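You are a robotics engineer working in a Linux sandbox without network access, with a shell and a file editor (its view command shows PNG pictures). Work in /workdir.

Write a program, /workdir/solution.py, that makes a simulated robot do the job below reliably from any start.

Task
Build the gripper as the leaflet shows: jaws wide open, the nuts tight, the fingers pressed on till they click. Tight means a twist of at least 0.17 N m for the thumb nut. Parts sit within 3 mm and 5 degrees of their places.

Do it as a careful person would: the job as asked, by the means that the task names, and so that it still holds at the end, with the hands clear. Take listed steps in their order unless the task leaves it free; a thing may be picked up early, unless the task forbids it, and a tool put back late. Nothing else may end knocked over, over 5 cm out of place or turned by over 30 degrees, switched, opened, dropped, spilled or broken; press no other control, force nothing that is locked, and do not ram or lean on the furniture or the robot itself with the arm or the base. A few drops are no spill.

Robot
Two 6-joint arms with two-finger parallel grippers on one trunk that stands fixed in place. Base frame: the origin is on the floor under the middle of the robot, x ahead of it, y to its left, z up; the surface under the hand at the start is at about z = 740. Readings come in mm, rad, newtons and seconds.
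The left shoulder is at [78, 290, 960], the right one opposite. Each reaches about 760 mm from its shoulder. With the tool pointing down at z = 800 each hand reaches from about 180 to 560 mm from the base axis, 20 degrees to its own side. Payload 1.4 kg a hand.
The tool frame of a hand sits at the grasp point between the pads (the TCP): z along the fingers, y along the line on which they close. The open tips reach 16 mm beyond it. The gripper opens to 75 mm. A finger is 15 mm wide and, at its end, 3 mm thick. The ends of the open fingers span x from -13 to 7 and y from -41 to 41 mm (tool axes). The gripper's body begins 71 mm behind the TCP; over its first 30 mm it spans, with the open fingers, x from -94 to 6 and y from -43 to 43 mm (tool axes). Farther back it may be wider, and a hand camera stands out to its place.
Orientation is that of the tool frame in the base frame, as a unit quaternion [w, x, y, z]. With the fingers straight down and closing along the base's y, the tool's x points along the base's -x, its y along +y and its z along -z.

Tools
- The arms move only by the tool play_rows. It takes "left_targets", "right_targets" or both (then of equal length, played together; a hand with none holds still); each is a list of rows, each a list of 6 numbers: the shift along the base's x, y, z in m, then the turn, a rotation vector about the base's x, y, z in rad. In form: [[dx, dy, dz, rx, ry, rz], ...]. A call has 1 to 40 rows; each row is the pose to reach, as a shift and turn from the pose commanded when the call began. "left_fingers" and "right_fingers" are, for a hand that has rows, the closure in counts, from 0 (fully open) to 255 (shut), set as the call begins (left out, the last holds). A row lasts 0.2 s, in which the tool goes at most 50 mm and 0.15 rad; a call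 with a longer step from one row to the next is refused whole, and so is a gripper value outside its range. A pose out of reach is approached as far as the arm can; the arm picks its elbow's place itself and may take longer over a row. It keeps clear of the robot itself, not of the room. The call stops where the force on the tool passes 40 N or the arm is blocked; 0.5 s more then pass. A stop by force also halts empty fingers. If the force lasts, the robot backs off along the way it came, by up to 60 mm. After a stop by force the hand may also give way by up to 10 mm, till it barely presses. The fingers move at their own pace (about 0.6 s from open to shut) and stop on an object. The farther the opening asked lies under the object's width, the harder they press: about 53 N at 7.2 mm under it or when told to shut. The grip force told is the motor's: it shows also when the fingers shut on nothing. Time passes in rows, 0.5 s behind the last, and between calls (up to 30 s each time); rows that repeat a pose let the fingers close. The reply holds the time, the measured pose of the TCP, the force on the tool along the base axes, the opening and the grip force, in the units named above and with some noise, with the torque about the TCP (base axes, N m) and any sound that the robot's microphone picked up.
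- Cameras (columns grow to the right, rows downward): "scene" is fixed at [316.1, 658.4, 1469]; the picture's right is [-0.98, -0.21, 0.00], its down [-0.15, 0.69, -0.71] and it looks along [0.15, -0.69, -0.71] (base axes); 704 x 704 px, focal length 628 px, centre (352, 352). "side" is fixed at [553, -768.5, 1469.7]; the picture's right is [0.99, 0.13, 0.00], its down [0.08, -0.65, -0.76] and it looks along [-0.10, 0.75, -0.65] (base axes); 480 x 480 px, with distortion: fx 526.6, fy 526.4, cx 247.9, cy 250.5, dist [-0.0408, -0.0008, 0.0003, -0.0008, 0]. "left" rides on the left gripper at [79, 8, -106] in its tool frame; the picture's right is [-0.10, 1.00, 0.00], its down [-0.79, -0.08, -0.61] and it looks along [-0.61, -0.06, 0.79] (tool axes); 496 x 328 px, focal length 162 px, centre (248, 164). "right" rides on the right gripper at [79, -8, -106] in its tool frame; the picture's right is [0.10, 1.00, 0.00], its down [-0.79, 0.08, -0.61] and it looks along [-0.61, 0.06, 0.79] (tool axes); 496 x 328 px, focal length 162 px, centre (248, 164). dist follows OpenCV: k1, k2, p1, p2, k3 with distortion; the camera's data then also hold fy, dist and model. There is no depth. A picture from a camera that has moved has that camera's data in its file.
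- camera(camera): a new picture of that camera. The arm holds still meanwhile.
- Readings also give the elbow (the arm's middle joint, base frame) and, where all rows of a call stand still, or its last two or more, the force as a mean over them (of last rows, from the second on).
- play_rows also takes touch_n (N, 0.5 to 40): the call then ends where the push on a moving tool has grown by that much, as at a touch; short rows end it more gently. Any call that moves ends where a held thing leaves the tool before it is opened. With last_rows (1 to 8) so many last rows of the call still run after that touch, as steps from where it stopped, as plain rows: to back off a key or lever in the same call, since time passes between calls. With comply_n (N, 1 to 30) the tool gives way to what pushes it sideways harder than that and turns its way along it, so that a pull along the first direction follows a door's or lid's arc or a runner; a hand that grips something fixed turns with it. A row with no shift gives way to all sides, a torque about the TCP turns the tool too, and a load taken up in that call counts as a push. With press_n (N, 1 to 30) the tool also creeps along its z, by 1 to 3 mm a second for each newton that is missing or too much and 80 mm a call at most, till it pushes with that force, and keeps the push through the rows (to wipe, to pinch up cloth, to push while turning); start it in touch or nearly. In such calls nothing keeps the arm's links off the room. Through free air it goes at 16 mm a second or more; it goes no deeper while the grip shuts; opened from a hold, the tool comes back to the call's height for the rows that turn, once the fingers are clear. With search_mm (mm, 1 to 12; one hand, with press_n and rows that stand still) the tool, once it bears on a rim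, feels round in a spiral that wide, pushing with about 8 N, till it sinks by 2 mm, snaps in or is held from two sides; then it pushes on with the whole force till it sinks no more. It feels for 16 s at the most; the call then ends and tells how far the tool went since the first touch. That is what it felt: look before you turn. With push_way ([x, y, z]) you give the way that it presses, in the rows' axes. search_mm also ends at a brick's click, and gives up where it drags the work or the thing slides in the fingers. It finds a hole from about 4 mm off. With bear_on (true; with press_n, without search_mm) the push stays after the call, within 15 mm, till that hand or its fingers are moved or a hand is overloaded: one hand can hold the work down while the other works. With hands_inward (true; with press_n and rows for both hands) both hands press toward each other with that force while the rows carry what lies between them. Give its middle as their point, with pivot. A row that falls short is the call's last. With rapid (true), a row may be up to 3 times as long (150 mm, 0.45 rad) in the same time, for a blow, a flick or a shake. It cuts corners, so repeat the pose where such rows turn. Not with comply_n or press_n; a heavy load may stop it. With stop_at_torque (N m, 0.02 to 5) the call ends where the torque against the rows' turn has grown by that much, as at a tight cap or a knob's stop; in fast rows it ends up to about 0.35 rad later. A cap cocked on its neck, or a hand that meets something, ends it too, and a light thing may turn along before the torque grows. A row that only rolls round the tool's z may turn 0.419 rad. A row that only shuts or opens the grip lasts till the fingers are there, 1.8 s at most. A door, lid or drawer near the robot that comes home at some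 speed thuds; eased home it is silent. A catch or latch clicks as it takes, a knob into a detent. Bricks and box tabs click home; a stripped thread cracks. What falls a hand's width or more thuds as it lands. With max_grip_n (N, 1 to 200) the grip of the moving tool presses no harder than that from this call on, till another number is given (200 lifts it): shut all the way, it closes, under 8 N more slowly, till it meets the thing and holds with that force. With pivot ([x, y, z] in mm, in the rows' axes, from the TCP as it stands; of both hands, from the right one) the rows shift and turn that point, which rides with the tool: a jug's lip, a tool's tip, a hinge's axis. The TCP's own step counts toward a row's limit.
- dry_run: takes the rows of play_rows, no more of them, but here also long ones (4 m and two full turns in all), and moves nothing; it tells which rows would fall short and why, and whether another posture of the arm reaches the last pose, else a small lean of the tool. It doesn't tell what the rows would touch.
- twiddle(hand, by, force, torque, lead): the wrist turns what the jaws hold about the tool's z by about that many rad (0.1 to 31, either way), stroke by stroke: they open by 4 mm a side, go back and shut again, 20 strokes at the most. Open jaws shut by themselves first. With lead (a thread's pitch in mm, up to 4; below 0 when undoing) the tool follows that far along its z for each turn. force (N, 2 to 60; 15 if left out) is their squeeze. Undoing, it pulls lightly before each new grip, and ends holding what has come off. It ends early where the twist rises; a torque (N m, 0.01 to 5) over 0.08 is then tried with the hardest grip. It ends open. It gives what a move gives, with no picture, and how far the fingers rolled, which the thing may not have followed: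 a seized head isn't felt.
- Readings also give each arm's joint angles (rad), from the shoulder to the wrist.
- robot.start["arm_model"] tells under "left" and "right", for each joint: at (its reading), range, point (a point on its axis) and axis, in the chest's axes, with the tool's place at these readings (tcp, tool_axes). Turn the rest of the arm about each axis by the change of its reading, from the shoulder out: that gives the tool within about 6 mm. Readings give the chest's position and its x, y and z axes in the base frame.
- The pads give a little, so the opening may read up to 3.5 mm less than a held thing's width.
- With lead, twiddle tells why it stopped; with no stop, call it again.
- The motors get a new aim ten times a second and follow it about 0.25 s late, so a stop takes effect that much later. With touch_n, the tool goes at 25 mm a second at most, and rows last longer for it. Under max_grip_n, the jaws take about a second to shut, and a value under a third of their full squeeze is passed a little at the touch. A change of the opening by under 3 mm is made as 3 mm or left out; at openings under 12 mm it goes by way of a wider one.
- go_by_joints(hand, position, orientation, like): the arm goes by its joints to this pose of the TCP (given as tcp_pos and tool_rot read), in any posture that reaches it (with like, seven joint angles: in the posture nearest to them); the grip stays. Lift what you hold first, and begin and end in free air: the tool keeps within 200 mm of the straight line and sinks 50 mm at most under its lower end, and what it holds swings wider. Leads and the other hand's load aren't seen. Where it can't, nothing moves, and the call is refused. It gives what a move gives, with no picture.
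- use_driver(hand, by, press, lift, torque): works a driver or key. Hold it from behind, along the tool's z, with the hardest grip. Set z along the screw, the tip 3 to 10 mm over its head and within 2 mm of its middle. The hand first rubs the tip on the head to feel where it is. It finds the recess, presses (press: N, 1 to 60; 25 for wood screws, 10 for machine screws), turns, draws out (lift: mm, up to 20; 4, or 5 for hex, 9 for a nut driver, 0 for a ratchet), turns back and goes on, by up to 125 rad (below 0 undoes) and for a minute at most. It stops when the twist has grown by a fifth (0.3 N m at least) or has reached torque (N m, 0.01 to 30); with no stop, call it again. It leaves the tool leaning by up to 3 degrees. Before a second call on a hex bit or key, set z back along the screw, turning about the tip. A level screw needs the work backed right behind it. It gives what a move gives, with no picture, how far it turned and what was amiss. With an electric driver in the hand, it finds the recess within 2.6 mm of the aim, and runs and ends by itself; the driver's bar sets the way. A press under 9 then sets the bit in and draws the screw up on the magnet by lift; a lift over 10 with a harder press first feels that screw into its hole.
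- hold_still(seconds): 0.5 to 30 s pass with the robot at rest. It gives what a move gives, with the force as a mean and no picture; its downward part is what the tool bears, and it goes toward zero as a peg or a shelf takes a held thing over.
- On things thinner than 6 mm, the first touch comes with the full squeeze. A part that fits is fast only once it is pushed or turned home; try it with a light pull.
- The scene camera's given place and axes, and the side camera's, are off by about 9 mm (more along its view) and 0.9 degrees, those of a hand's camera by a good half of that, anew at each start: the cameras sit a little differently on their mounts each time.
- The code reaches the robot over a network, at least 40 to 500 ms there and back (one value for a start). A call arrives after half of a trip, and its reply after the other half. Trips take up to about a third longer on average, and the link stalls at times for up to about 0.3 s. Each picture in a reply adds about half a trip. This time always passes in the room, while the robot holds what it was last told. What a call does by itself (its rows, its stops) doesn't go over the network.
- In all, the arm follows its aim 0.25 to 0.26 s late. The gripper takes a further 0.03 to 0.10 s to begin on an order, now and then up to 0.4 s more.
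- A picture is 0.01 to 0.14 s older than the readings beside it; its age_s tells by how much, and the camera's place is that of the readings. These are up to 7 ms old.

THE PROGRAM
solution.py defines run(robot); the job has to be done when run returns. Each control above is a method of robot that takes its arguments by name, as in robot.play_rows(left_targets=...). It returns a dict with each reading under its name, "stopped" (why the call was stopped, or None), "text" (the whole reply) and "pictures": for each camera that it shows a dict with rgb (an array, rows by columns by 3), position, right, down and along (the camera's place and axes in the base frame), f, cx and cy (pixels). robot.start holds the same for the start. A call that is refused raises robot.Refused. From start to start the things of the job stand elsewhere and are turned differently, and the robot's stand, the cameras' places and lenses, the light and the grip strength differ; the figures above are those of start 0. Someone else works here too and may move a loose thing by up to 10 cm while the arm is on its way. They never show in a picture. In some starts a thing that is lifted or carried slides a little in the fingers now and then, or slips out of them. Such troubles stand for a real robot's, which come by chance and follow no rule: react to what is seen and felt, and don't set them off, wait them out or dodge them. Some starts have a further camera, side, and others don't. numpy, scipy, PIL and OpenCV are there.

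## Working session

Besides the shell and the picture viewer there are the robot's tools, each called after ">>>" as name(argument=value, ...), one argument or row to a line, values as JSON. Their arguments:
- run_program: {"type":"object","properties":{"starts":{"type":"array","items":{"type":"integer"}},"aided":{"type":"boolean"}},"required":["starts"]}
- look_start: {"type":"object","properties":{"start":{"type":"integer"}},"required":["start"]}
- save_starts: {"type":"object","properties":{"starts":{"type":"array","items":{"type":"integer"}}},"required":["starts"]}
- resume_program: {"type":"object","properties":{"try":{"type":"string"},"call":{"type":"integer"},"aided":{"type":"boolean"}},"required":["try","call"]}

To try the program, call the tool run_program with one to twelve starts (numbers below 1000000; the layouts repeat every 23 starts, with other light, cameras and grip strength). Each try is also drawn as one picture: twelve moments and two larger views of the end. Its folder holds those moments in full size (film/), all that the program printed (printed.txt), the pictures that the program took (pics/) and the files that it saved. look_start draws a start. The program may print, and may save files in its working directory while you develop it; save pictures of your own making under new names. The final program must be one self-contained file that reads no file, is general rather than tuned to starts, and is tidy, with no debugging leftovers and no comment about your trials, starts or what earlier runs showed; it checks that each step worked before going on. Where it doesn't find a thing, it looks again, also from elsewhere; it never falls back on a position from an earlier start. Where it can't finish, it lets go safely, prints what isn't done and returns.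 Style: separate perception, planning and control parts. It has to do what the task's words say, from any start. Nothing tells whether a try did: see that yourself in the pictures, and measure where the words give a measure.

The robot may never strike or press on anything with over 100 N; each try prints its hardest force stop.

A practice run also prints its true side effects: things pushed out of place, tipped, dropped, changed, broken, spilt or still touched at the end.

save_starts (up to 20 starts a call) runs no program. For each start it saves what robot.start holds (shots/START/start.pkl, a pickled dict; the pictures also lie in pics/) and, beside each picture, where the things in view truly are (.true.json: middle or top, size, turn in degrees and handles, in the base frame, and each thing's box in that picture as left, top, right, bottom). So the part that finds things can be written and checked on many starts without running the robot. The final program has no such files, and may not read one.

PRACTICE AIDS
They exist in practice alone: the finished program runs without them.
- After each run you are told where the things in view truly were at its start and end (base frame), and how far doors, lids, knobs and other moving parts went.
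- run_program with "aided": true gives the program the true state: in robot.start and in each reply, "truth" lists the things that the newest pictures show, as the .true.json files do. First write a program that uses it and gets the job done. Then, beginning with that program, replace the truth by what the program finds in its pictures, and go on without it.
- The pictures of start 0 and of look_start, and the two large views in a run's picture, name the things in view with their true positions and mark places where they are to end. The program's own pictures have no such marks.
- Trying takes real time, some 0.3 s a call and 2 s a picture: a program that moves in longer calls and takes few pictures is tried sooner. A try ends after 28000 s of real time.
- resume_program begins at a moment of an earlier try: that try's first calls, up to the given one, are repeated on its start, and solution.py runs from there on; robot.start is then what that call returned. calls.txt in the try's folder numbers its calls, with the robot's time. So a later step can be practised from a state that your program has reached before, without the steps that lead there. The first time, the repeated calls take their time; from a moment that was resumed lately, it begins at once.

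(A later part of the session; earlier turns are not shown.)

```bash
cd /workdir && ls && wc -l src/*.py
```

```text
build.py
dev.py
e1.py
e2.py
e3.py
e4.py
e5.py
e50.py
e51.py
e6.py
e_v8.py
ed.py
exp
fake.py
leaf.py
lg.sh
models0.py
pics
refit.py
runs
shots
show.py
solution.py
src
src_v1
src_v2
src_v3
src_v4
src_v5
src_v6
src_v7
src_v8
start0
t1.py
t10.py
t11.py
t12.py
t13.py
t14.py
t15.py
t16.py
t17.py
t18.py
t19.py
t2.py
t20.py
t21.py
t22.py
t23.py
t24.py
t25.py
t26.py
t27.py
t28.py
t29.py
t3.py
t30.py
t31.py
t32.py
t33.py
t34.py
t35.py
t36.py
t37.py
t38.py
t39.py
t4.py
t40.py
t41.py
t42.py
t43.py
t44.py
t5.py
t50.py
t51.py
t52.py
t53.py
t54.py
t55.py
t56.py
t57.py
t58.py
t59.py
t6.py
t60.py
t61.py
t62.py
t63.py
t64.py
t65.py
t66.py
t67.py
t68.py
t69.py
t7.py
t70.py
t71.py
t72.py
t73.py
t8.py
t9.py
tm.py
tools.py
truth.py
undef.py
v
    96 src/10_geometry.py
   169 src/20_shape.py
   142 src/30_parts.py
    71 src/35_kinematics.py
   241 src/40_vision.py
   220 src/45_detect.py
   308 src/50_world.py
   302 src/55_plan.py
   181 src/60_arm.py
   287 src/70_skills.py
   312 src/75_fitting.py
   243 src/80_job.py
  2572 total
```

```bash
cd /workdir && cat src/80_job.py src/75_fitting.py
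```

```text
# ======================================================================================
# The job: find the kit, bring the palm within reach, and follow the leaflet.
# ======================================================================================

PATIENCE = {"palm": 20, "wheel": 40, "pinion": 20, "rack": 30, "keeper": 30, "nut": 60, "finger": 36, "pad": 30,
            "racks' place": 6, "jaws": 8, "last look": 10}


class Builder(Fitter):
    def __init__(self, robot):
        super().__init__(robot)
        self.palm_known = self.palm_placed = self.looked_over = False
        self.patience, self.vain_searches, self.in_hand_last = dict(PATIENCE), 0, None

    def get_ready(self):
        for arm in self.arms:
            self.park(arm)
            arm.mount = fit_mount(arm)

    def pictures(self, near=None, palm_too=False):
        """Ever more pictures of the table: of a likely place, by the scene camera, of the palm, and of all the rest."""
        if near is not None:
            yield from self.views_of(np.r_[near[:2], TABLE_Z + 10], 200)
        yield self.scene()
        if palm_too:
            yield from self.views_of(self.world.palm[:3, 3] + DECK * UP, 170)
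        yield from self.sweep(near)

    def locate_palm(self):
        """Search for the palm, and calibrate both arms and the scene camera on it."""
        world = self.world
        for picture in self.pictures():
            fit = find_palm(picture, world.assembly())
            log("find palm", fit.agreement, fit.samples, fit.pose[:3, 3])
            keep("findpalm", picture, None, [(PALM, fit.pose)])
            if fit.good(0.5, 60):
                world.calibration.move_palm(fit.pose)
                if self.calibrate_all():
                    return
        raise Trouble("the palm is not found")

    def calibrate_all(self):
        world = self.world
        arms = sorted(self.arms, key=lambda arm: norm(world.palm[:3, 3] - shoulder(arm.side)))
        self.palm_known = any([self.calibrate(arm, CALIBRATION_VIEWS) > 2 for arm in arms])
        if self.palm_known:
            picture = self.scene()
            fit = find_palm(picture, world.assembly(), near=world.palm)
            log("scene palm", fit.agreement, fit.samples, displacement(fit.pose, world.palm) * (1, 1, 1, 57, 57, 57))
            if fit.good(0.5, 60) and gap(fit.pose, world.palm) < 60:
                self.scene_correction = world.palm @ inverse(fit.pose) @ self.scene_correction
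        return self.palm_known

    def look_for(self, kinds, near=None, perched_too=True):
        """Look over the table until all the parts of these kinds are known."""
        world = self.world
        for picture in self.pictures(near, perched_too):
            if picture.arm and picture.usable(picture.project(world.palm[:3, 3]), 60) and norm((picture.camera - world.palm)[:3, 3]) < 260:
                world.see_palm(picture.arm, picture)
            world.see_loose(picture)
            for kind in kinds:
                if perched_too and picture.arm and world.known(kind) < COUNTS[kind]:
                    world.see_perched(picture, kind)
            keep("look", picture, picture.arm, world.bodies())
            if all(world.known(kind) >= COUNTS[kind] for kind in kinds):
                break
        else:
            self.vain_searches += 1
        log("inventory", {kind: sum(part.kind == kind for part in world.loose) for kind in COUNTS}, self.vain_searches)

    def carry(self, part, move):
        log("==", part.kind, move.arm.name, move.cost, "tilt", [round(math.degrees(math.acos(-0.99999 * (at @ move.grip.tool)[2, 2]))) for at in (move.start, move.goal)], move.grip.width, move.start[:3, 3], move.goal[:3, 3])
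        self.in_hand_last = part
        self.take(part, move)
        self.rise(move.arm)

    def plan_aside(self, part, reserved=()):
        places = resting_places(self.world.terrain(part, reserved=reserved), part.kind, {0, part.rest()[0]})
        return best_move(self.arms, self.terrain(part), part, Goals(places.reshape(-1, 4, 4))) if len(places) else None

    def move_aside(self, part, reserved=()):
        """Bring a part to a free spot."""
        move = self.plan_aside(part, reserved)
        if move is None:
            return self.free(part)
        self.carry(part, move)
        self.put_down(move.goal)

    def free(self, part):
        """For a part that no grip suits: drag it, or else take away a neighbour."""
        plan = plan_drag(self.arms, self.terrain(part), part)
        if plan:
            log("== drag", part.kind, plan.arm.name, part.middle(), plan.shift)
            self.in_hand_last = part
            return self.drag(part, plan)
        neighbours = [other for other in self.world.loose if other is not part and gap(other.pose, part.pose) < 120]
        for other in sorted(neighbours, key=lambda other: gap(other.pose, part.pose)):
            move = self.plan_aside(other, [(PALM, pose(part.middle() * (1, 1, 0) + UP * TABLE_Z))])
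            if move:
                self.carry(other, move)
                return self.put_down(move.goal)
        self.world.forget(part)
        raise Trouble(f"the {part.kind} cannot be reached")

    def place_palm(self):
        """One step towards having the palm where a hand can work straight down on all of it."""
        world = self.world
        if not self.palm_known:
            self.locate_palm()
            self.look_for(COUNTS, perched_too=False)
        palm = Part("palm", world.palm)
        for site, in_the_way in itertools.islice(sites(world), 200):
            if gap(site, palm.pose) < 1 or not world.open_places("pinion"):
                self.palm_placed = True
                return
            terrain = world.terrain(palm, *in_the_way)
            move = best_move(self.arms, terrain, palm, Goals([site, site @ HALF_TURN]))
            if move and in_the_way:
                return self.move_aside(in_the_way[0], [(PALM, site)])
            if move:
                self.carry(palm, move)
                self.put_down(move.goal)
                self.calibrate_all()
                return
        raise Trouble("the palm cannot be brought within reach")

    def advance(self, kind):
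        """Bring one part of a kind to its place, or a move nearer to that."""
        world = self.world
        for part in world.loose:
            if part.perched:
                return self.move_aside(part)
        for part in world.fitted:
            if not part.fast:
                return self.screw(part) if part.kind == "nut" else self.press_again(part)
        if not any(part.kind == kind for part in world.loose):
            return self.look_for([kind])
        parts = sorted((part for part in world.loose if part.kind == kind),
                       key=lambda part: (part.missed, part is not self.in_hand_last, reach_to(part.middle())))
        palm = world.palm
        for part in parts:
            move, final = plan_move(self.arms, self.terrain(part), part, [palm @ place for place in world.open_places(kind)])
            if move:
                self.carry(part, move)
                return self.insert(inverse(palm) @ move.goal) if final else self.put_down(move.goal)
        self.free(parts[0])

    def set_aside(self):
        """Leave the held part on a free spot of the table, upright if the grip allows."""
        load, kind, terrain = self.load, self.load.part.kind, self.terrain()
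        places = resting_places(terrain, kind, range(1 if kind == "keeper" else len(RESTS[kind]))).reshape(-1, 4, 4)
        costs = Goals(places, costs=5 * (1 - places[:, 2, 2])).leaving_costs(load.arm, terrain, kind, [load.grip()])
        if np.isfinite(costs.min()):
            return self.put_down(places[costs.argmin()])
        # No resting pose suits the way it hangs: it is let go just over the table, and looked for anew.
        spot = min(places[:, :3, 3], key=lambda spot: norm(spot[:2] - (440, 300 * load.arm.side)))
        tool = tool_at(load.arm.side, spot)
        tool = raised(tool, TABLE_Z - apply(tool, np.r_[load.points(), JAW_POINTS])[:, 2].min())
        self.hover(load.arm, raised(tool, 35))
        self.check(load.arm.land(tool, beyond=0.7 * load.arm.overtravel()), load.arm)
        self.let_go()
        self.world.lose(load.part, spot)

    def recover(self):
        """After a trouble: get the hands empty and clear."""
        world, load = self.world, self.load
        if load and not load.slipped_out() and self.has_come_off():
            world.fitted.remove(load.part)
        if load and (load.slipped_out() or load.part in world.fitted):
            self.load, load.arm.weight = None, 0
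            if load.part not in world.fitted:
                world.lose(load.part, load.body()[1][:3, 3])
        for arm in self.arms:
            if arm.tool()[0, 3] > 200:
                arm.relax()
                if not self.load:
                    arm.set_jaws(arm.opening + 9, max_grip_n=200)
                if arm.tool()[2, 3] < TABLE_Z + 120:
                    self.rise(arm)
        if self.load:
            self.set_aside()
        if world.missing.pop("palm", None) is not None or self.palm_misses > 1:
            self.palm_known, self.palm_placed, self.palm_misses = False, False, 0

    def to_do(self):
        """The steps of the leaflet that are not done yet, in their order."""
        fitted = self.world.fitted
        steps = ["palm"] * (not self.palm_placed)
        steps += [kind for kind, count in COUNTS.items() if sum(part.kind == kind and part.fast for part in fitted) < count]
        lag = RACK_STOP - min((travel_of(rack.pose) for rack in self.world.on_palm("rack")), default=0)
        if steps and "rack" not in steps and lag > RACK_PLAY + 0.2 and self.patience["racks' place"]:
            steps.insert(0, "racks' place")
        return steps + ["jaws"] * bool(lag > 1.6) + ["last look"] * (not self.looked_over)

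    def work(self):
        upset = False
        while self.to_do() and self.patience[self.to_do()[0]] and self.vain_searches < 5:
            step = self.to_do()[0]
            checkpoint(self)
            self.patience[step] -= 1
            self.looked_over = False
            try:
                if upset:
                    self.recover()
                elif self.world.missing and self.palm_known:
                    kind, place = self.world.missing.popitem()
                    self.look_for([kind], place)
                elif step == "palm":
                    self.place_palm()
                elif step in ("racks' place", "jaws"):
                    self.widen()
                elif step == "last look":
                    self.look_over()
                    self.looked_over = True
                else:
                    self.advance(step)
                upset = False
            except Replan:
                log("REPLAN")
                upset = self.load is not None
            except Exception as trouble:  # whatever it is, the hands are emptied and the step is begun anew
                log("TROUBLE", "" if isinstance(trouble, Trouble) else traceback.format_exc()[-700:])
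                print(f"Trouble with the {step}: {trouble}")
                upset = True
        self.finish()

    def finish(self):
        """Empty the hands, take them out of the way and tell how it stands."""
        for _ in range(4):
            try:
                self.recover()
                for arm in self.arms:
                    self.park(arm)
                break
            except Exception as trouble:
                print(f"Trouble while letting go: {trouble!r}")
        print("Not done: " + ", ".join(self.to_do()) if self.to_do() else "The gripper is built.")


def run(robot):
    builder = Builder(robot)
    builder.get_ready()
    builder.work()
# ======================================================================================
# Control, part 3: fitting parts to the palm.
# ======================================================================================

# Heights over its seat at which a part rests if it is not in line, below which it has entered, and at which it is clear of everything.
ENTRY = {"wheel": (11.8, 8.3, 31), "pinion": (13.5, 10, 20), "rack": (12, 8.5, 30), "keeper": (15.6, 12, 25),
         "nut": (9.0, 8.1, 16), "finger": (14.9, 11.4, 20), "pad": (22.2, 21.6, 28)}
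DITHER = [(0, 0, 0), (1.1, 0, 0), (-1.1, 0, 0), (0, 1.1, 0), (0, -1.1, 0), (1.9, 0, 0), (-1.9, 0, 0), (0, 1.9, 0), (0, -1.9, 0)]
PECKS = 10
HARDEST_PUSH, HAND_GIVE = 27.5, 0.2  # N, and mm per N by which the hand is higher than it reads
STROKE, THREAD_PITCH, THREAD_LENGTH, NUT_GAPE = 1.8, 1.0, 5.5, 31.0
NUT_TWIST, WRIST_FRICTION = 0.27, 0.065  # N m; the task asks for 0.17


class Fitter(Handler):
    def aim(self, place):
        """Look at the held part and its place. Gives the palm's pose and the place as it suits the parts around it."""
        world, load = self.world, self.load
        picture = load.arm.picture()
        palm = self.see_palm(load.arm, picture)
        self.see_load(picture)
        keep("both", picture, load.arm, world.bodies() + [load.body()], seen=palm)
        kind = load.part.kind
        if kind == "rack":
            mate = (world.on_palm("rack") or world.on_palm("pinion"))[0]
            found = world.see_fitted(picture, palm, mate, [load.body()]).pose
            x = travel_of(found) if mate.kind == "rack" else 6.3 + wrap(2.7 - 15 * wrap(heading(found[:, 0]), 30 * DEG), TOOTH_PITCH)
            log("rack x", x)
            place = pose((min(x, RACK_STOP - 0.7) * np.sign(place[1, 3]), *place[1:3, 3]), place[:3, :3])
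        elif kind in BEARERS:
            bearer, offset = BEARERS[kind]
            host = min(world.on_palm(bearer), key=lambda part: gap(part.pose @ offset, place))
            on_host = min((offset @ turn for turn in SYMMETRIES[kind]), key=lambda at: norm((host.pose @ at - place)[:3, :3]))
            world.see_racks(picture, palm, [load.body()])
            fit = world.see_fitted(picture, palm, host, [load.body()], search=False)
            place = (fit.pose if fit.good(0.3) else host.pose) @ on_host
        return palm, place

    def height_over(self, seat):
        return (inverse(seat) @ self.load.body()[1])[2, 3]

    def pecks(self, place):
        """Come down on the place again and again, aiming anew after each miss. Yields the place and its seat when the held part may have entered."""
        load, arm = self.load, self.load.arm
        kind = load.part.kind
        rim, load.entry, clear = ENTRY[kind]
        self.hover(arm, raised(load.tool_for(self.world.palm @ place), clear + 14))
        palm, place = self.aim(place)
        if load.has_slid:
            raise Trouble(f"the {kind} has slid in the jaws")
        radial = rot_z(heading(arm.tool()[:3, 3] - shoulder(arm.side)))
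        dithers = itertools.cycle(np.array(DITHER) @ radial.T)
        drift, dither = -0.7 * radial[:, 0], next(dithers)
        for _ in range(PECKS):
            target = load.tool_for(raised(shifted(palm @ place, dither), rim))
< truncated 51 characters >ift), clear - rim, beyond=arm.overtravel()), arm)
            drift += 0.5 * np.clip(displacement(target, arm.tool())[:3], -3, 3) * (1, 1, 0)
            log("peck", displacement(place, inverse(palm) @ load.body()[1]) * (1, 1, 1, 57, 57, 57), arm.force, drift @ radial)
            if self.height_over(palm @ place) > rim - 6:
                palm, place = self.aim(place)
                log("seen", displacement(place, inverse(palm) @ load.body()[1]) * (1, 1, 1, 57, 57, 57))
            seat = palm @ place
            entered = self.height_over(seat) < load.entry
            on_rim = self.to_rim(seat, rim) * (not entered)
            centred = gap(shifted(seat, dither + on_rim), load.body()[1]) < 0.9
            if entered or centred and kind == "pad":
                yield place, seat
                on_rim = self.to_rim(seat, rim) * (kind != "nut")
            elif kind == "nut":  # it sinks so little into its mouth that the picture's error of depth counts
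                load.entry = max(load.entry, ENTRY[kind][1] + min(on_rim[2], 1.2))
            palm = shifted(palm, on_rim)
            if centred:
                dither = next(dithers)

    def to_rim(self, seat, rim):
        """On the rim the held part's height is known, and that tells the depth which the picture leaves in doubt. Gives the seat's shift."""
        arm, excess = self.load.arm, self.height_over(seat) - rim
        sight = seat[:3, 3] + UP * rim - apply(arm.tool(), arm.mount[:3, 3])
        return sight / sight[2] * (excess - np.clip(0.4 * excess, -0.7, 0.7)) * (-4 < excess < 6)

    def lower(self, seat, push):
        """Bring the held part straight down to its seat with a push of so many N. Tells how far above it ends."""
        arm = self.load.arm
        path = arm.line(raised(arm.tool(), -np.clip(self.height_over(seat), 0, 12)), step=5)
        pushes = list(np.linspace(arm.pushing or 4, push, len(path) + 1)) + [push]
        self.check(arm.follow(path + path[-1:] * 2, pushes=pushes), arm)
        log("lowered", push, displacement(seat, self.load.body()[1]) * (1, 1, 1, 57, 57, 57), arm.force)
        return self.height_over(seat)

    def settle(self, place, seat):
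        """With the held part at the mouth of its place: get it so far on that it stays. Tells whether that worked."""
        load, arm, kind = self.load, self.load.arm, self.load.part.kind
        if kind != "nut":
            deep = ENTRY[kind][0] - 7.5 if kind in BEARERS else 2.5
            return any(self.lower(seat, push) < deep for push in ((6,) if kind == "pad" else (6, 11)))
        start = arm.tool()
        self.check(self.turn(arm, load.body()[1][:3, 3], start, STROKE - arm.joints[5], 6), arm)
        seat = self.aim(place)[0] @ place
        log("first turn", displacement(seat, load.body()[1]) * (1, 1, 1, 57, 57, 57), arm.force, arm.torque)
        if gap(seat, load.body()[1]) < 3 and self.height_over(seat) < load.entry - 0.3:
            return True
        self.rise(arm)
        self.hover(arm, raised(start, 30))
        return False

    def insert(self, place):
        """Fit the held part at a place in the palm's frame."""
        load, arm, part = self.load, self.load.arm, self.load.part
        if part.kind == "nut":
            copies = np.array([place @ turn for turn in SYMMETRIES["nut"]])
            place = copies[np.nanargmin(np.abs(arm.solve(load.tool_for(self.world.palm @ copies))[:, 5] + STROKE - 0.3))]
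        arm.clicks = 0
        for place, seat in self.pecks(place):
            if self.settle(place, seat):
                break
        else:
            arm.shunned.append(arm.tool())
            part.efforts += 1
            if part.kind in ("nut", "pad") and part.efforts % (1 if part.kind in self.world.strayed else 2) == 0:
                load.pose = load.pose @ flipped(part.kind)
            raise Trouble(f"the {part.kind} did not enter")
        part.pose, part.efforts = raised(place, THREAD_LENGTH * (part.kind == "nut")), 0
        self.world.fitted.append(part)
        if part.kind in BEARERS:
            self.press_home(seat)
        elif part.kind == "rack" and not self.world.open_places("rack"):
            self.push_out()
        self.let_go()
        self.verify(arm, part)

    def press_home(self, seat):
        """Push the held finger down until it clicks, or the held pad until it sinks no more."""
        arm, part, heights = self.load.arm, self.load.part, [np.inf] * 2
        part.efforts += 1
        joints = arm.solve(raised(arm.tool(), -max(self.height_over(seat), 0)))
        for push in range(12, 50, 4):
            home = arm.clicks if part.kind == "finger" else heights[-1] < 2.5 and heights[-3] - heights[-1] < 1 and arm.force[2] > 18
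            if home or arm.force[2] > HARDEST_PUSH or gap(seat, self.load.body()[1]) > 9 or not arm.push(push, joints):
                break
            heights.append(self.height_over(seat) + HAND_GIVE * arm.force[2])
            log("press", push, displacement(seat, self.load.body()[1]) * (1, 1, 1, 57, 57, 57), arm.force, heights[-1], arm.clicks)
        down = min(heights) < min(1.5 + part.efforts, 4.5)
        part.fast = down if part.kind == "pad" else arm.clicks > 0 or down and part.efforts > 2
        if part.fast:
            self.push_out(seat)

    def plan_take(self, part, steepest):
        """How to shut the jaws on a part that is on the palm, or None."""
        now = self.world.palm @ part.pose
        move = best_move(self.arms, self.terrain(part), Part(part.kind, now), Goals([now], steepest))
        return move and Move(move.cost, move.arm, Grip(inverse(now) @ move.start @ move.grip.tool, move.grip.width, 0), now)

    def press_again(self, part):
        move = self.plan_take(part, FITTING_TILT[part.kind])
        if move is None:
            raise Trouble(f"the {part.kind} on the palm cannot be gripped")
        self.take(part, move)
        bearer, offset = BEARERS[part.kind]
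        part.pose = min((host.pose @ offset for host in self.world.on_palm(bearer)), key=lambda place: gap(place, part.pose))
        move.arm.clicks = 0
        self.lower(self.world.palm @ part.pose, 6)
        self.press_home(self.world.palm @ part.pose)
        self.let_go()
        self.verify(move.arm, part)

    def has_come_off(self):
        """Whether the held part counts as fitted, though the hand has left its place."""
        part = self.load.part
        return part in self.world.fitted and gap(self.load.body()[1], self.world.palm @ part.pose) > 18

    def push_out(self, seat=None):
        """With the jaws on a rack or on what it bears: slide it to its stop. `seat` is where the held part was when last seen."""
        arm, world = self.load.arm, self.world
        rack = world.rack_of(self.load.part)
        outwards = world.palm[:3, 0] * np.sign(rack.pose[1, 3])
        arm.relax()
        if self.has_come_off():
            raise Trouble(f"the {self.load.part.kind} has come off its place")
        travel = travel_of(rack.pose) + (0 if seat is None else outwards @ (self.load.body()[1] - seat)[:3, 3])
        log("push out", travel)
        if travel < RACK_STOP - 1 or not world.open_places(self.load.part.kind):
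            path = arm.line(shifted(arm.tool(), outwards * (RACK_STOP + 1.5 - travel)), step=1.5)
            self.check(arm.follow(path + path[-1:]), arm)
            for each in world.on_palm("rack"):
                world.slide_rack(each, max(travel_of(each.pose), RACK_STOP - (0.3 if each is rack else RACK_PLAY)))

    def widen(self):
        """Open the built gripper's jaws by sliding the rack that lags, or what it bears, to its stop."""
        world = self.world
        lagging = min(world.on_palm("rack"), key=lambda rack: travel_of(rack.pose))
        moves = {part: move for part in world.fitted if part.fast and world.rack_of(part) and (move := self.plan_take(part, FITTING_TILT["wheel"]))}
        if not moves:
            raise Trouble("no grip reaches the racks")
        handle = min(moves, key=lambda part: moves[part].cost + 20 * (world.rack_of(part) is not lagging) + 2 * (part.kind == "pad"))
        self.take(handle, moves[handle])
        self.push_out()
        self.let_go()
        self.verify(moves[handle].arm, handle)

    def inspect(self, arm, picture, part):
        """The fit of a part on the palm. The picture also tells how far out the racks are."""
        world, palm = self.world, self.see_palm(arm, picture)
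        world.see_racks(picture, palm)
        keep("verify", picture, arm, world.bodies(), seen=palm)
        return world.see_fitted(picture, palm, part, slack=3)

    def verify(self, arm, part):
        """With the hand above a part that was fitted: see that it sits at its place, if need be from another side too."""
        def amiss(fit):
            return fit.share > 0.3 and (fit.likeness < 0.3 or not fit.good(0.45 if part.kind == "nut" else 0.6, 0))

        arm.set_jaws(WIDEST)
        fit = self.inspect(arm, arm.picture(), part)
        if amiss(fit):
            picture = self.view(arm, apply(self.world.palm @ part.pose, part.shape.middle), 170, 0, -math.copysign(1.2, arm.joints[5]))
            fit = self.inspect(arm, picture, part) if picture else fit
        if amiss(fit) and (fit.likeness < 0.3 or part.kind not in ("nut", *BEARERS)):
            self.world.lose(part, (self.world.palm @ part.pose)[:3, 3])
            raise Trouble(f"the {part.kind} is not at its place")
        if part.kind == "pad" and part.efforts < 4 and fit.pose[2, 3] - part.pose[2, 3] > 2.2:
            part.pose, part.fast = fit.pose, False

    def look_over(self):
        """Look at the gripper from three sides. An outer part that none of them shows at its place has to be fitted anew."""
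        world = self.world
        likenesses = {part: [] for part in world.fitted if part.kind in ("nut", *BEARERS)}
        for picture in self.views_of(world.palm[:3, 3] + 45 * UP, 190):
            palm = self.see_palm(picture.arm, picture)
            world.see_racks(picture, palm)
            keep("last", picture, picture.arm, world.bodies(), seen=palm)
            for part, seen in likenesses.items():
                fit = world.see_fitted(picture, palm, part, slack=3)
                seen += [fit.likeness] if fit.share > 0.3 else []
        log("last look", [(part.kind, np.round(seen, 2).tolist()) for part, seen in likenesses.items()])
        for part, seen in likenesses.items():
            if seen and max(seen) < 0.3:
                world.lose(part, (world.palm @ part.pose)[:3, 3])
                raise Trouble(f"the {part.kind} is not at its place")

    def turn(self, arm, centre, start, angle, push, **options):
        """Turn the tool from `start` clockwise about the vertical through `centre`."""
        shares = np.linspace(0, 1, 2 + int(abs(angle) / (0.25 if options.get("rapid") else 0.135)))[1:]
        path = arm.reachable([pose(centre, rot_z(-angle * share)) @ pose(-centre) @ start for share in shares])
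        return arm.follow(path + path[-1:], pushes=[push] * (len(path) + 1), **options)

    def over_nut(self, arm, nut, roll):
        """The tool pose at which the tips of the jaws hold a nut by the upper part of its rim."""
        return tool_at(arm.side, (self.world.palm @ nut.pose)[:3, 3] + UP * (JAW_TIP[2] + 7), 0, roll) @ pose((1, 0, 0))

    def leave_nut(self, arm):
        if arm.pushing > 9:
            arm.push(4)
        arm.follow([arm.resting()] * 2, NUT_GAPE, max_grip_n=200)
        arm.get_in_step()

    def regrip(self, arm, nut, roll, squeeze, push):
        """Open the jaws around a nut, roll back, shut them and press down. Gives the tool's pose."""
        start, centre = self.over_nut(arm, nut, roll), (self.world.palm @ nut.pose)[:3, 3]
        angle = wrap(heading(self.over_nut(arm, nut, 0)[:, 0]) - heading(arm.tool()[:, 0])) - roll
        if arm.opening < NUT_GAPE - 4:
            self.leave_nut(arm)
        if abs(angle) > 0.1:
            self.check(self.turn(arm, centre, self.over_nut(arm, nut, roll + angle), -angle, 0, rapid=True), arm)
        log("back", displacement(start, arm.tool()) * (1, 1, 1, 57, 57, 57))
        self.check(arm.follow([arm.solve(start)] * 8, 0, [0] * 4 + [push / 2] + [push] * 3, max_grip_n=squeeze), arm)
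        missed_before, nut.missed = nut.missed, abs(arm.opening + PAD_GIVE - 2 * nut.shape.high[0]) > 3
        if nut.missed:
            if missed_before:
                self.world.lose(nut, centre)
            raise Trouble("the jaws did not shut on the nut")
        return start

    def tighten(self, arm, nut, push):
        """Turn a nut on in small steps. Tells whether it then resisted with the twist that is wanted."""
        start, centre, twists = self.regrip(arm, nut, -1.0, 200, push), (self.world.palm @ nut.pose)[:3, 3], [0.0] * 8
        for angle in np.arange(0.08, 2.0, 0.08):
            self.check(self.turn(arm, centre, pose(centre, rot_z(0.08 - angle)) @ pose(-centre) @ start, 0.08, push), arm)
            twists.append(arm.torque[2] - WRIST_FRICTION)
            now, before = np.mean(twists[-2:]), np.mean(twists[-8:-4])
            # A twist that is high but rises no more means that the palm turns along.
            if now > NUT_TWIST or before > 0.12 and np.mean(twists[-4:]) < before + 0.01:
                break
        log("twists", np.array(twists[8:]), displacement(start, arm.tool())[:3], arm.force)
        return now > NUT_TWIST

    def screw(self, nut):
        """Run a nut down its stud, a few strokes between two looks, and tighten it when it meets the keeper."""
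        world, seat = self.world, PLACES["nut"][0][2, 3]
        arm = min(self.arms, key=lambda arm: norm((world.palm @ nut.pose)[:2, 3] - shoulder(arm.side)[:2]))
        self.hover(arm, raised(self.over_nut(arm, nut, -STROKE), 25), WIDEST)
        fit = self.inspect(arm, arm.picture(), nut)
        if fit.share > 0.3 and fit.likeness < 0.3 or nut.efforts > 17 and fit.good(0.6) and fit.pose[2, 3] > seat + 2.5:
            world.lose(nut, (world.palm @ nut.pose)[:3, 3])
            raise Trouble("the nut is not on its thread")
        self.check(arm.land(self.over_nut(arm, nut, -STROKE), clear=12, opening=NUT_GAPE), arm)
        for _ in range(6):
            nut.efforts += 1
            start = self.regrip(arm, nut, -STROKE, 25, 7)
            free = self.turn(arm, (world.palm @ nut.pose)[:3, 3], start, 2 * STROKE, 7, stop_at_torque=0.15)
            log("stroke", nut.pose[2, 3], displacement(start, arm.tool())[:3], arm.force, arm.torque, arm.opening)
            nut.pose[2, 3] = max(seat, nut.pose[2, 3] - THREAD_PITCH * STROKE / math.pi)
            if not free:
                nut.trials += 1
                nut.fast = self.tighten(arm, nut, min(9 + 3 * nut.trials, 21))
                break
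        self.leave_nut(arm)
        self.rise(arm)
        if nut.fast:
            nut.pose[2, 3] = seat
            self.verify(arm, nut)
```

```bash
cd /workdir && cat src/55_plan.py
```

```text
# ======================================================================================
# Planning: grips, free space, and the way of a part from where it lies to where it goes.
# ======================================================================================

PAD_CENTRE, JAW_TIP = np.array([-0.5, 0.0, 10.5]), np.array([1.25, 0.0, 15.6])
HOVER = 50.0


def box_points(*ranges, spacing=16.0):
    """Points on the surface of a box."""
    axes = [np.linspace(low, high, 2 + int((high - low) / spacing)) for low, high in ranges]
    grid = np.array(list(itertools.product(*axes)))
    return grid[((grid == grid.min(0)) | (grid == grid.max(0))).any(1)]


JAW_POINTS = JAWS[1].edges[::2, :3]
JAW_POINTS = np.r_[JAW_POINTS[JAW_POINTS[:, 2] > -50], JAWS[1].corners]
BODY_POINTS = np.concatenate([box_points((-30, 6), (-50, 50), (-70, -63)), box_points((-94, 6), (-43, 43), (-101, -71)),
                              box_points((-94, 6), (-52, 52), (-230, -101), spacing=30)])
CAMERA_POINTS = 17 * np.array([p / norm(p) for p in box_points((-1, 1), (-1, 1), (-1, 1), spacing=1.5)]) + (84, 0, -112)


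def jaw_points(opening):
    return np.r_[JAW_POINTS + (0, opening / 2, 0), JAW_POINTS * (1, -1, 1) - (0, opening / 2, 0)]


def body_points(side):
    return np.r_[BODY_POINTS, CAMERA_POINTS + (0, 8 * side, 0)]


class Grip:
    """A way to hold a part: the tool's pose in the part's frame, the width between the jaws, and a cost."""

    def __init__(self, tool, width, cost):
        self.tool, self.width, self.cost = tool, width, cost


def make_grips(kind, holds):
    """All the ways of approach that keep the hand off the part.

    A hold is a point, a closing direction, a width, a cost, and the height in the part's frame down to which the jaws
    reach (None: the middle of the pads comes to the point)."""
    grips, outline = [], SHAPES[kind].edges[:, :3]
    for point, closing, width, cost, floor in holds:
        for sign, pitch in itertools.product((1, -1), range(-180, 180, 5) if floor is None else range(-55, 56, 5)):
            across = sign * np.array(closing, float)
            down = np.array(Y_AXIS) if across[2] else -UP
            axes = np.array([np.cross(across, down), across, down]).T @ rot_y(pitch * DEG)
            tool = pose(point - axes @ PAD_CENTRE, axes)
            if floor is not None:
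                tool = raised(tool, floor - apply(tool, JAW_POINTS)[:, 2].min())
            x, y, z = apply(inverse(tool), outline).T
            levels, outside = (-62, -8.8, 4, 15.6), np.abs(y) - width / 2
            in_jaw = ((z < 16.5) & (x < 7) & (x > np.interp(z, levels, (-61, -24, -16, -4.5)))
                      & (outside > 0.7) & (outside < np.interp(z, levels, (38, 17, 15, 13))))
            if z.min() > -58 and not in_jaw.any():
                grips.append(Grip(tool, width, cost))
    return grips


X_AXIS, Y_AXIS = (1, 0, 0), (0, 1, 0)
RESCUE = 8  # the cost of a grip that serves only to turn a fallen part
GRIPS = {kind: make_grips(kind, holds) for kind, holds in {
    "palm": [((0, 0, 19), rot_z(turn * DEG)[1], 8, 0, DECK + 2) for turn in range(0, 180, 15)],
    "wheel": [((0, 0, 6), Y_AXIS, 20, cost, floor) for cost, floor in ((0, 0), (4, None), (7, 5))],
    "pinion": [((0, 0, 6), rot_z(15 * DEG)[1], 34, cost, floor) for cost, floor in ((0, 0), (7, 5))],
    "rack": [((-46, 0, 20), Y_AXIS, 9.6, 0, 15), ((-46, 0, 27), X_AXIS, 11.6, 1, 23)] + [((x, 0, 6), Y_AXIS, 24, 2, 0) for x in (-14.5, 9, 32.5)]
            + [((0, -2, 6), UP, 12, RESCUE, None)],
    "keeper": [((x, 0, 3), Y_AXIS, 31, cost + abs(x) / 10, floor) for x in (0, -15, 15) for cost, floor in ((0, -2.5), (3, 0))],
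    "nut": [((0, 0, 9), Y_AXIS, 24, cost, floor) for cost, floor in ((0, 0), (4, None), (7, 6))],
    "finger": [((0, -8, 12), X_AXIS, 20, 0, 5), ((0, 12, 50), Y_AXIS, 16, 1, None), ((0, 0, 10), Y_AXIS, 42, 2, None),
               ((0, 9, 20), X_AXIS, 20, RESCUE, None)],
    "pad": [((0, 0, 14), closing, width, cost, floor) for closing, width in ((X_AXIS, 20), (Y_AXIS, 24)) for cost, floor in ((0, 0), (4, None), (3, 13))],
}.items()}
GRIPS["nut"] += [Grip(flipped("nut") @ grip.tool, grip.width, 4) for grip in GRIPS["nut"] if grip.cost == 0]

# How far the hand may tilt while it fits a part, and while it takes one from the table or leaves one there.
FITTING_TILT = {kind: angle * DEG for kind, angle in dict(wheel=30, pinion=30, rack=20, keeper=20, nut=1, finger=10, pad=10).items()}
TABLE_TILT = 55 * DEG
# Up to this distance from its shoulder a hand that points straight down can roll through its whole range.
TURNING_REACH = 482.0


def room_to_trunk(tools):
    """How far the wrist, the camera and the hand stay ahead of where they could meet the robot's own body."""
    points = np.array([(-44, 0, -166, 1), (79, 0, -106, 1), (0, 0, 0, 1), (-94, 0, -90, 1)])
    return (tools[..., 0, :] @ points.T - (207, 190, 202, 222)).min(-1)


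def posture_costs(arm, tools):
    """How awkward each tool pose is for the arm, down there and hovering above; infinite if out of reach."""
    above = tools.copy()
    above[..., 2, 3] += HOVER
    joints = arm.solve(tools)
    room = np.minimum(leeway(joints), leeway(arm.solve(above)))
    folded = np.interp(joints[..., 2], (2.3, 2.6, 2.9), (0, 3, 18))  # a folded arm is stiff, and lands hard
    costs = 3 * ramp(room, 0.35, 0.05) ** 2 + folded + 0.5 * joints[..., 4] ** 2 + 0.1 * joints[..., 5] ** 2
    for failed in arm.shunned:
        away = tools[..., :3, :] - failed[:3]
        costs += 6 * ((norm(away[..., 3], axis=-1) < 25) & (norm(away[..., :3], axis=(-2, -1)) < 0.5))
    return np.where((room > 0.05) & (room_to_trunk(tools) > 0), costs + ramp(room_to_trunk(tools), 20, 0), np.inf)


def grip_costs(arm, terrain, frames, grips, gape, steepest, give=0.0):
    """The cost of each grip (columns) on a part at each pose (rows), with the jaws open by `gape` beyond its width."""
    tools = np.array(frames)[:, None] @ np.array([grip.tool for grip in grips])[None]
    tilt = np.arccos(np.clip(-tools[..., 2, 2], -1, 1))
    costs = np.full(tilt.shape, np.inf)
    level = (tilt < steepest + 0.02) & (np.abs(tools[..., 2, 1]) < 0.6)
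    costs[level] = posture_costs(arm, tools[level]) + (tilt[level] / (25 * DEG)) ** 2
    widths = np.array([grip.width for grip in grips])
    for width in set(widths):
        chosen = np.isfinite(costs) & (widths == width)
        jaws = jaw_points(width + gape)
        tight, roomy = (terrain.clearance(tools[chosen], jaws, margin) for margin in (1, 4))
        body = terrain.clearance(tools[chosen], body_points(arm.side), 10)
        costs[chosen] += np.where((tight > -0.6 - give) & (body > 3), 1.5 * ramp(roomy, -0.6, -3) + 2 * ramp(body, 15, 4), np.inf)
    return costs


class Move:
    """One arm takes a part, with its frame taken as `start`, by a grip and brings it to a goal."""

    def __init__(self, cost, arm=None, grip=None, start=None, goal=None):
        self.cost, self.arm, self.grip, self.start, self.goal = cost, arm, grip, start, goal


class Goals:
    """Poses to which a part may be brought, the cost of going on from each, and how far the hand may tilt there."""

    def __init__(self, poses, steepest=TABLE_TILT, costs=0.0, final=False):
        self.poses, self.steepest, self.costs, self.final = np.array(poses), steepest, np.reshape(costs, (-1, 1)), final

    def leaving_costs(self, arm, terrain, kind, grips):
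        costs = grip_costs(arm, terrain, self.poses, grips, 6, self.steepest, 2.5 * (kind == "keeper")) + self.costs
        if self.final:
            costs[:, [grip.cost >= RESCUE for grip in grips]] = np.inf
        if self.final and kind == "nut":
            costs[norm(self.poses[:, :2, 3] - shoulder(arm.side)[:2], axis=1) > TURNING_REACH] = np.inf
        return costs


def move_costs(arm, terrain, kind, starts, goals):
    """The cost of taking the part at each start (rows) with each grip (columns) to the best goal, and each grip's best goal."""
    grips = GRIPS[kind]
    leaving = goals.leaving_costs(arm, terrain, kind, grips)
    usable = np.flatnonzero(np.isfinite(leaving).any(0))
    totals = np.full((len(starts), len(grips)), np.inf)
    if len(usable):
        totals[:, usable] = grip_costs(arm, terrain, starts, [grips[i] for i in usable], 12, TABLE_TILT)
    return totals + leaving.min(0) + [grip.cost for grip in grips], leaving.argmin(0)


def best_move(arms, terrain, part, goals):
    """The cheapest move by one of the arms that brings the part to one of the goals, or None."""
    best, starts = Move(np.inf), [part.pose @ turn for turn in SYMMETRIES[part.kind]]
    for arm in arms:
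        totals, goal = move_costs(arm, terrain, part.kind, starts, goals)
        start, grip = np.unravel_index(totals.argmin(), totals.shape)
        if totals[start, grip] < best.cost:
            best = Move(totals[start, grip], arm, GRIPS[part.kind][grip], starts[start], goals.poses[goal[grip]])
    return best if best.arm else None


RELAY_PLACES = [(440, 300), (440, -300), (390, 170), (390, -170), (470, 0)]


def elbow_room(kind):
    return norm(SHAPES[kind].high - SHAPES[kind].low) / 2 + 20


def resting_places(terrain, kind, rests):
    """Poses in which a part could be left on free spots of the table; each row holds poses that look the same."""
    grid = np.array(list(itertools.product(range(260, 561, 15), range(-520, 521, 15))))
    grid = grid[terrain.room(grid) > elbow_room(kind)]
    spots = {tuple(grid[norm(grid - wish, axis=1).argmin()]) for wish in RELAY_PLACES if len(grid)}
    copies = SYMMETRIES[kind][::max(1, len(SYMMETRIES[kind]) // 4)]
    return np.array([[pose((*spot, 0)) @ turn @ RESTS[kind][index][0] @ copy for copy in copies]
                     for spot in sorted(spots) for turn in turns(18) for index in rests]).reshape(-1, len(copies), 4, 4)


def stages(arms, terrain, kind, seats):
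    """The goals for a part, nearest to its seat first: the seats, places one move before them, places two moves before them."""
    goals = Goals([seat @ turn for seat in seats for turn in SYMMETRIES[kind]], FITTING_TILT[kind], final=True)
    yield goals
    for rests in ([0], range(1 if kind == "keeper" else len(RESTS[kind]))):
        places = resting_places(terrain, kind, rests)
        poses = places.reshape(-1, 4, 4)
        onward = np.min([move_costs(arm, terrain, kind, poses, goals)[0].min(1) for arm in arms], 0)
        onward = np.repeat(onward.reshape(places.shape[:2]).min(1), places.shape[1])
        if not np.isfinite(onward).any():
            return
        goals = Goals(poses[np.isfinite(onward)], costs=2 * onward[np.isfinite(onward)])
        yield goals


def plan_move(arms, terrain, part, seats):
    """The next move on the part's way to one of the seats, and whether it ends there. An awkward move is weighed against a detour."""
    best, final, least = None, False, np.inf
    for detours, goals in enumerate(stages(arms, terrain, part.kind, seats)):
        move = best_move(arms, terrain, part, goals)
        if move and move.cost + 6 * detours < least:
            best, final, least = move, goals.final, move.cost + 6 * detours
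        if least < 11 + 6 * detours:
            break
    return best, final


class Drag:
    """The shut jaws come down at `tool`, behind or on a part that no grip reaches, and draw it along by `shift`."""

    def __init__(self, cost, arm=None, tool=None, shift=None):
        self.cost, self.arm, self.tool, self.shift = cost, arm, tool, shift


def plan_drag(arms, terrain, part):
    """A far part is drawn towards a shoulder; one that is hemmed in is pushed a short way to any side."""
    best, middle, own = Drag(np.inf), part.middle(), Terrain([(part.shape, part.pose)])
    far = reach_to(middle) > 560
    length, widest = (66.0, 40) if far else (36.0, 160)
    outline, top = part.shape.edges[:, :3], apply(part.pose, part.shape.corners)[:, 2].max()
    angles = np.array(list(itertools.product(range(2, 71, 4), range(-105, 106, 35)))) * DEG
    for arm, swerve in itertools.product(arms, np.arange(-widest, widest + 1, 20) * DEG):
        way = rot_z(heading(shoulder(arm.side) - middle) + swerve)[:, 0]
        course = np.array([shifted(part.pose, way * share * length) for share in np.linspace(0.4, 1, 5)])
        if (middle + way * length)[0] < 240 or terrain.clearance(course, outline, 2).min() < -3:
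            continue
        ahead, aside, _ = ((apply(part.pose, outline) - middle) @ rot_z(heading(way))).T
        extent = -ahead[np.abs(aside) < 4].min()
        for behind in np.arange(0, extent + 16, 3):
            tip = np.r_[(middle - way * behind)[:2], top + 30]
            tools = np.array([tool_at(arm.side, tip, *each) @ pose(-JAW_TIP) for each in angles])
            drop = own.clearance(tools, jaw_points(0), 1)
            tools[:, 2, 3] -= drop
            ends = tools.copy()
            ends[:, :3, 3] += way * length
            free = np.all([terrain.clearance(at, points, margin) > least for at in (tools, ends)
                           for points, margin, least in ((jaw_points(0), 4, -1), (body_points(arm.side), 10, 6))], 0)
            hook = np.clip(drop - 30, 0, 8)
            costs = posture_costs(arm, tools) + posture_costs(arm, ends) + angles[:, 0] + (3 if far else 0.5) * abs(swerve) + behind / 20
            costs = np.where(free, costs - hook / 2 + max(0, extent - behind) / 3, np.inf)
            if costs.min() < best.cost:
                best = Drag(costs.min(), arm, tools[costs.argmin()], way * length)
    return best if best.arm else None


def sites(world):
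    """Poses of the palm at which a hand can work straight down on all of it, best first, each with the parts in its way."""
    poses = [world.palm] + [pose((x, y, TABLE_Z), rot_z(turn * DEG))
                            for x, y, turn in itertools.product(range(315, 421, 15), range(-200, 201, 20), range(0, 180, 15))]
    poses = np.array(poses)
    spots = poses[:, :2] @ np.array([(x, y, 0, 1) for x, y in STUDS + [(-55, -18), (55, 18)]]).T
    reached = sum(norm(spots - shoulder(side)[:2, None], axis=1) < TURNING_REACH - 12 for side in (1, -1)) * (spots[:, 0] > 280)
    costs = np.where(reached > 0, 0.6 * (2 - reached), np.inf).sum(1) + norm(poses[:, :2, 3] - (345, 0), axis=1) / 200

    def in_the_way(shape, frame, margin):
        local = (apply(frame, shape.edges[::3, :3])[None] - poses[:, None, :3, 3]) @ poses[:, :3, :3]
        return (np.abs(local[..., :2]) < PALM.high[:2] + margin).all(2).any(1)

    blocking = np.array([in_the_way(part.shape, part.pose, 18) for part in world.loose]).reshape(-1, len(poses))
    blocking[:, 0] = False
    costs += 2 * blocking.sum(0) + 2 * (np.arange(len(poses)) > 0)
    if world.stand is not None:
        costs[1:][in_the_way(STAND, world.stand, 45)[1:]] = np.inf
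    for index in np.argsort(costs)[:np.isfinite(costs).sum()]:
        yield poses[index], [part for part, blocks in zip(world.loose, blocking[:, index]) if blocks]


def transit(arm, terrain, goal, load=np.zeros((0, 3))):
    """A joint path to `goal`, arched by the shoulder as much as the hand and its load need to stay clear."""
    points = np.r_[jaw_points(arm.opening)[::3], body_points(arm.side), load]
    start, change = arm.joints, goal - arm.joints
    way = displacement(arm.place_of(start), arm.place_of(goal))
    count = 2 + int(max(norm(way[:3]) / 38, norm(way[3:]) / 0.12, np.abs(change).max() / 0.12))
    shares = np.linspace(0, 1, count + 3)
    ends = np.array([arm.place_of(start), arm.place_of(goal)])
    at_ends, best = terrain.clearance(ends, points, 15), (-np.inf, None)
    for arch in np.arange(0, 0.8, 0.06):
        path = start + change * ramp(shares, 0.1 * (arch > 0), 1 - 0.1 * (arch > 0))[:, None]
        path[:, 1] -= arch * ramp(np.minimum(shares, 1 - shares), 0, 0.25)
        tools = np.array([arm.place_of(joints) for joints in path])
        # Near an end the hand may be as close to things as it is there.
        away = norm(tools[:, None, :2, 3] - ends[:, :2, 3], axis=2)
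        spare = (terrain.clearance(tools, points, 15) - np.minimum(30, (at_ends - 2 + np.maximum(away - 40, 0)).min(1))).min()
        if spare > best[0] + 3 or spare > 0:
            best = spare, path
        if spare > 0:
            break
    log(*("arch", arch, best[0], at_ends) * int(best[0] <= 0 or arch > 0.2))
    return list(best[1][1:])


def viewpoint(arm, terrain, point, distance, tilt=0.0, roll=0.0, lean=0.0):
    """The tool pose nearest to the wished angles from which the camera has `point` well in view."""
    sight = arm.mount[:3, 3] + distance * np.array([-0.3, 0, 0.954])
    angles = np.array(list(itertools.product(range(-20, 61, 10), range(-100, 101, 20), (-20, 0, 20)))) * DEG
    tools = np.array([tool_at(arm.side, point, *each) @ pose(-sight) for each in angles])
    costs = posture_costs(arm, tools) + (((angles - (tilt, roll, lean)) / (0.25, 0.5, 0.2)) ** 2).sum(1)
    costs[terrain.clearance(tools, np.r_[jaw_points(arm.opening), body_points(arm.side)], 20) < 30] = np.inf
    return tools[costs.argmin()] if np.isfinite(costs.min()) else None
```

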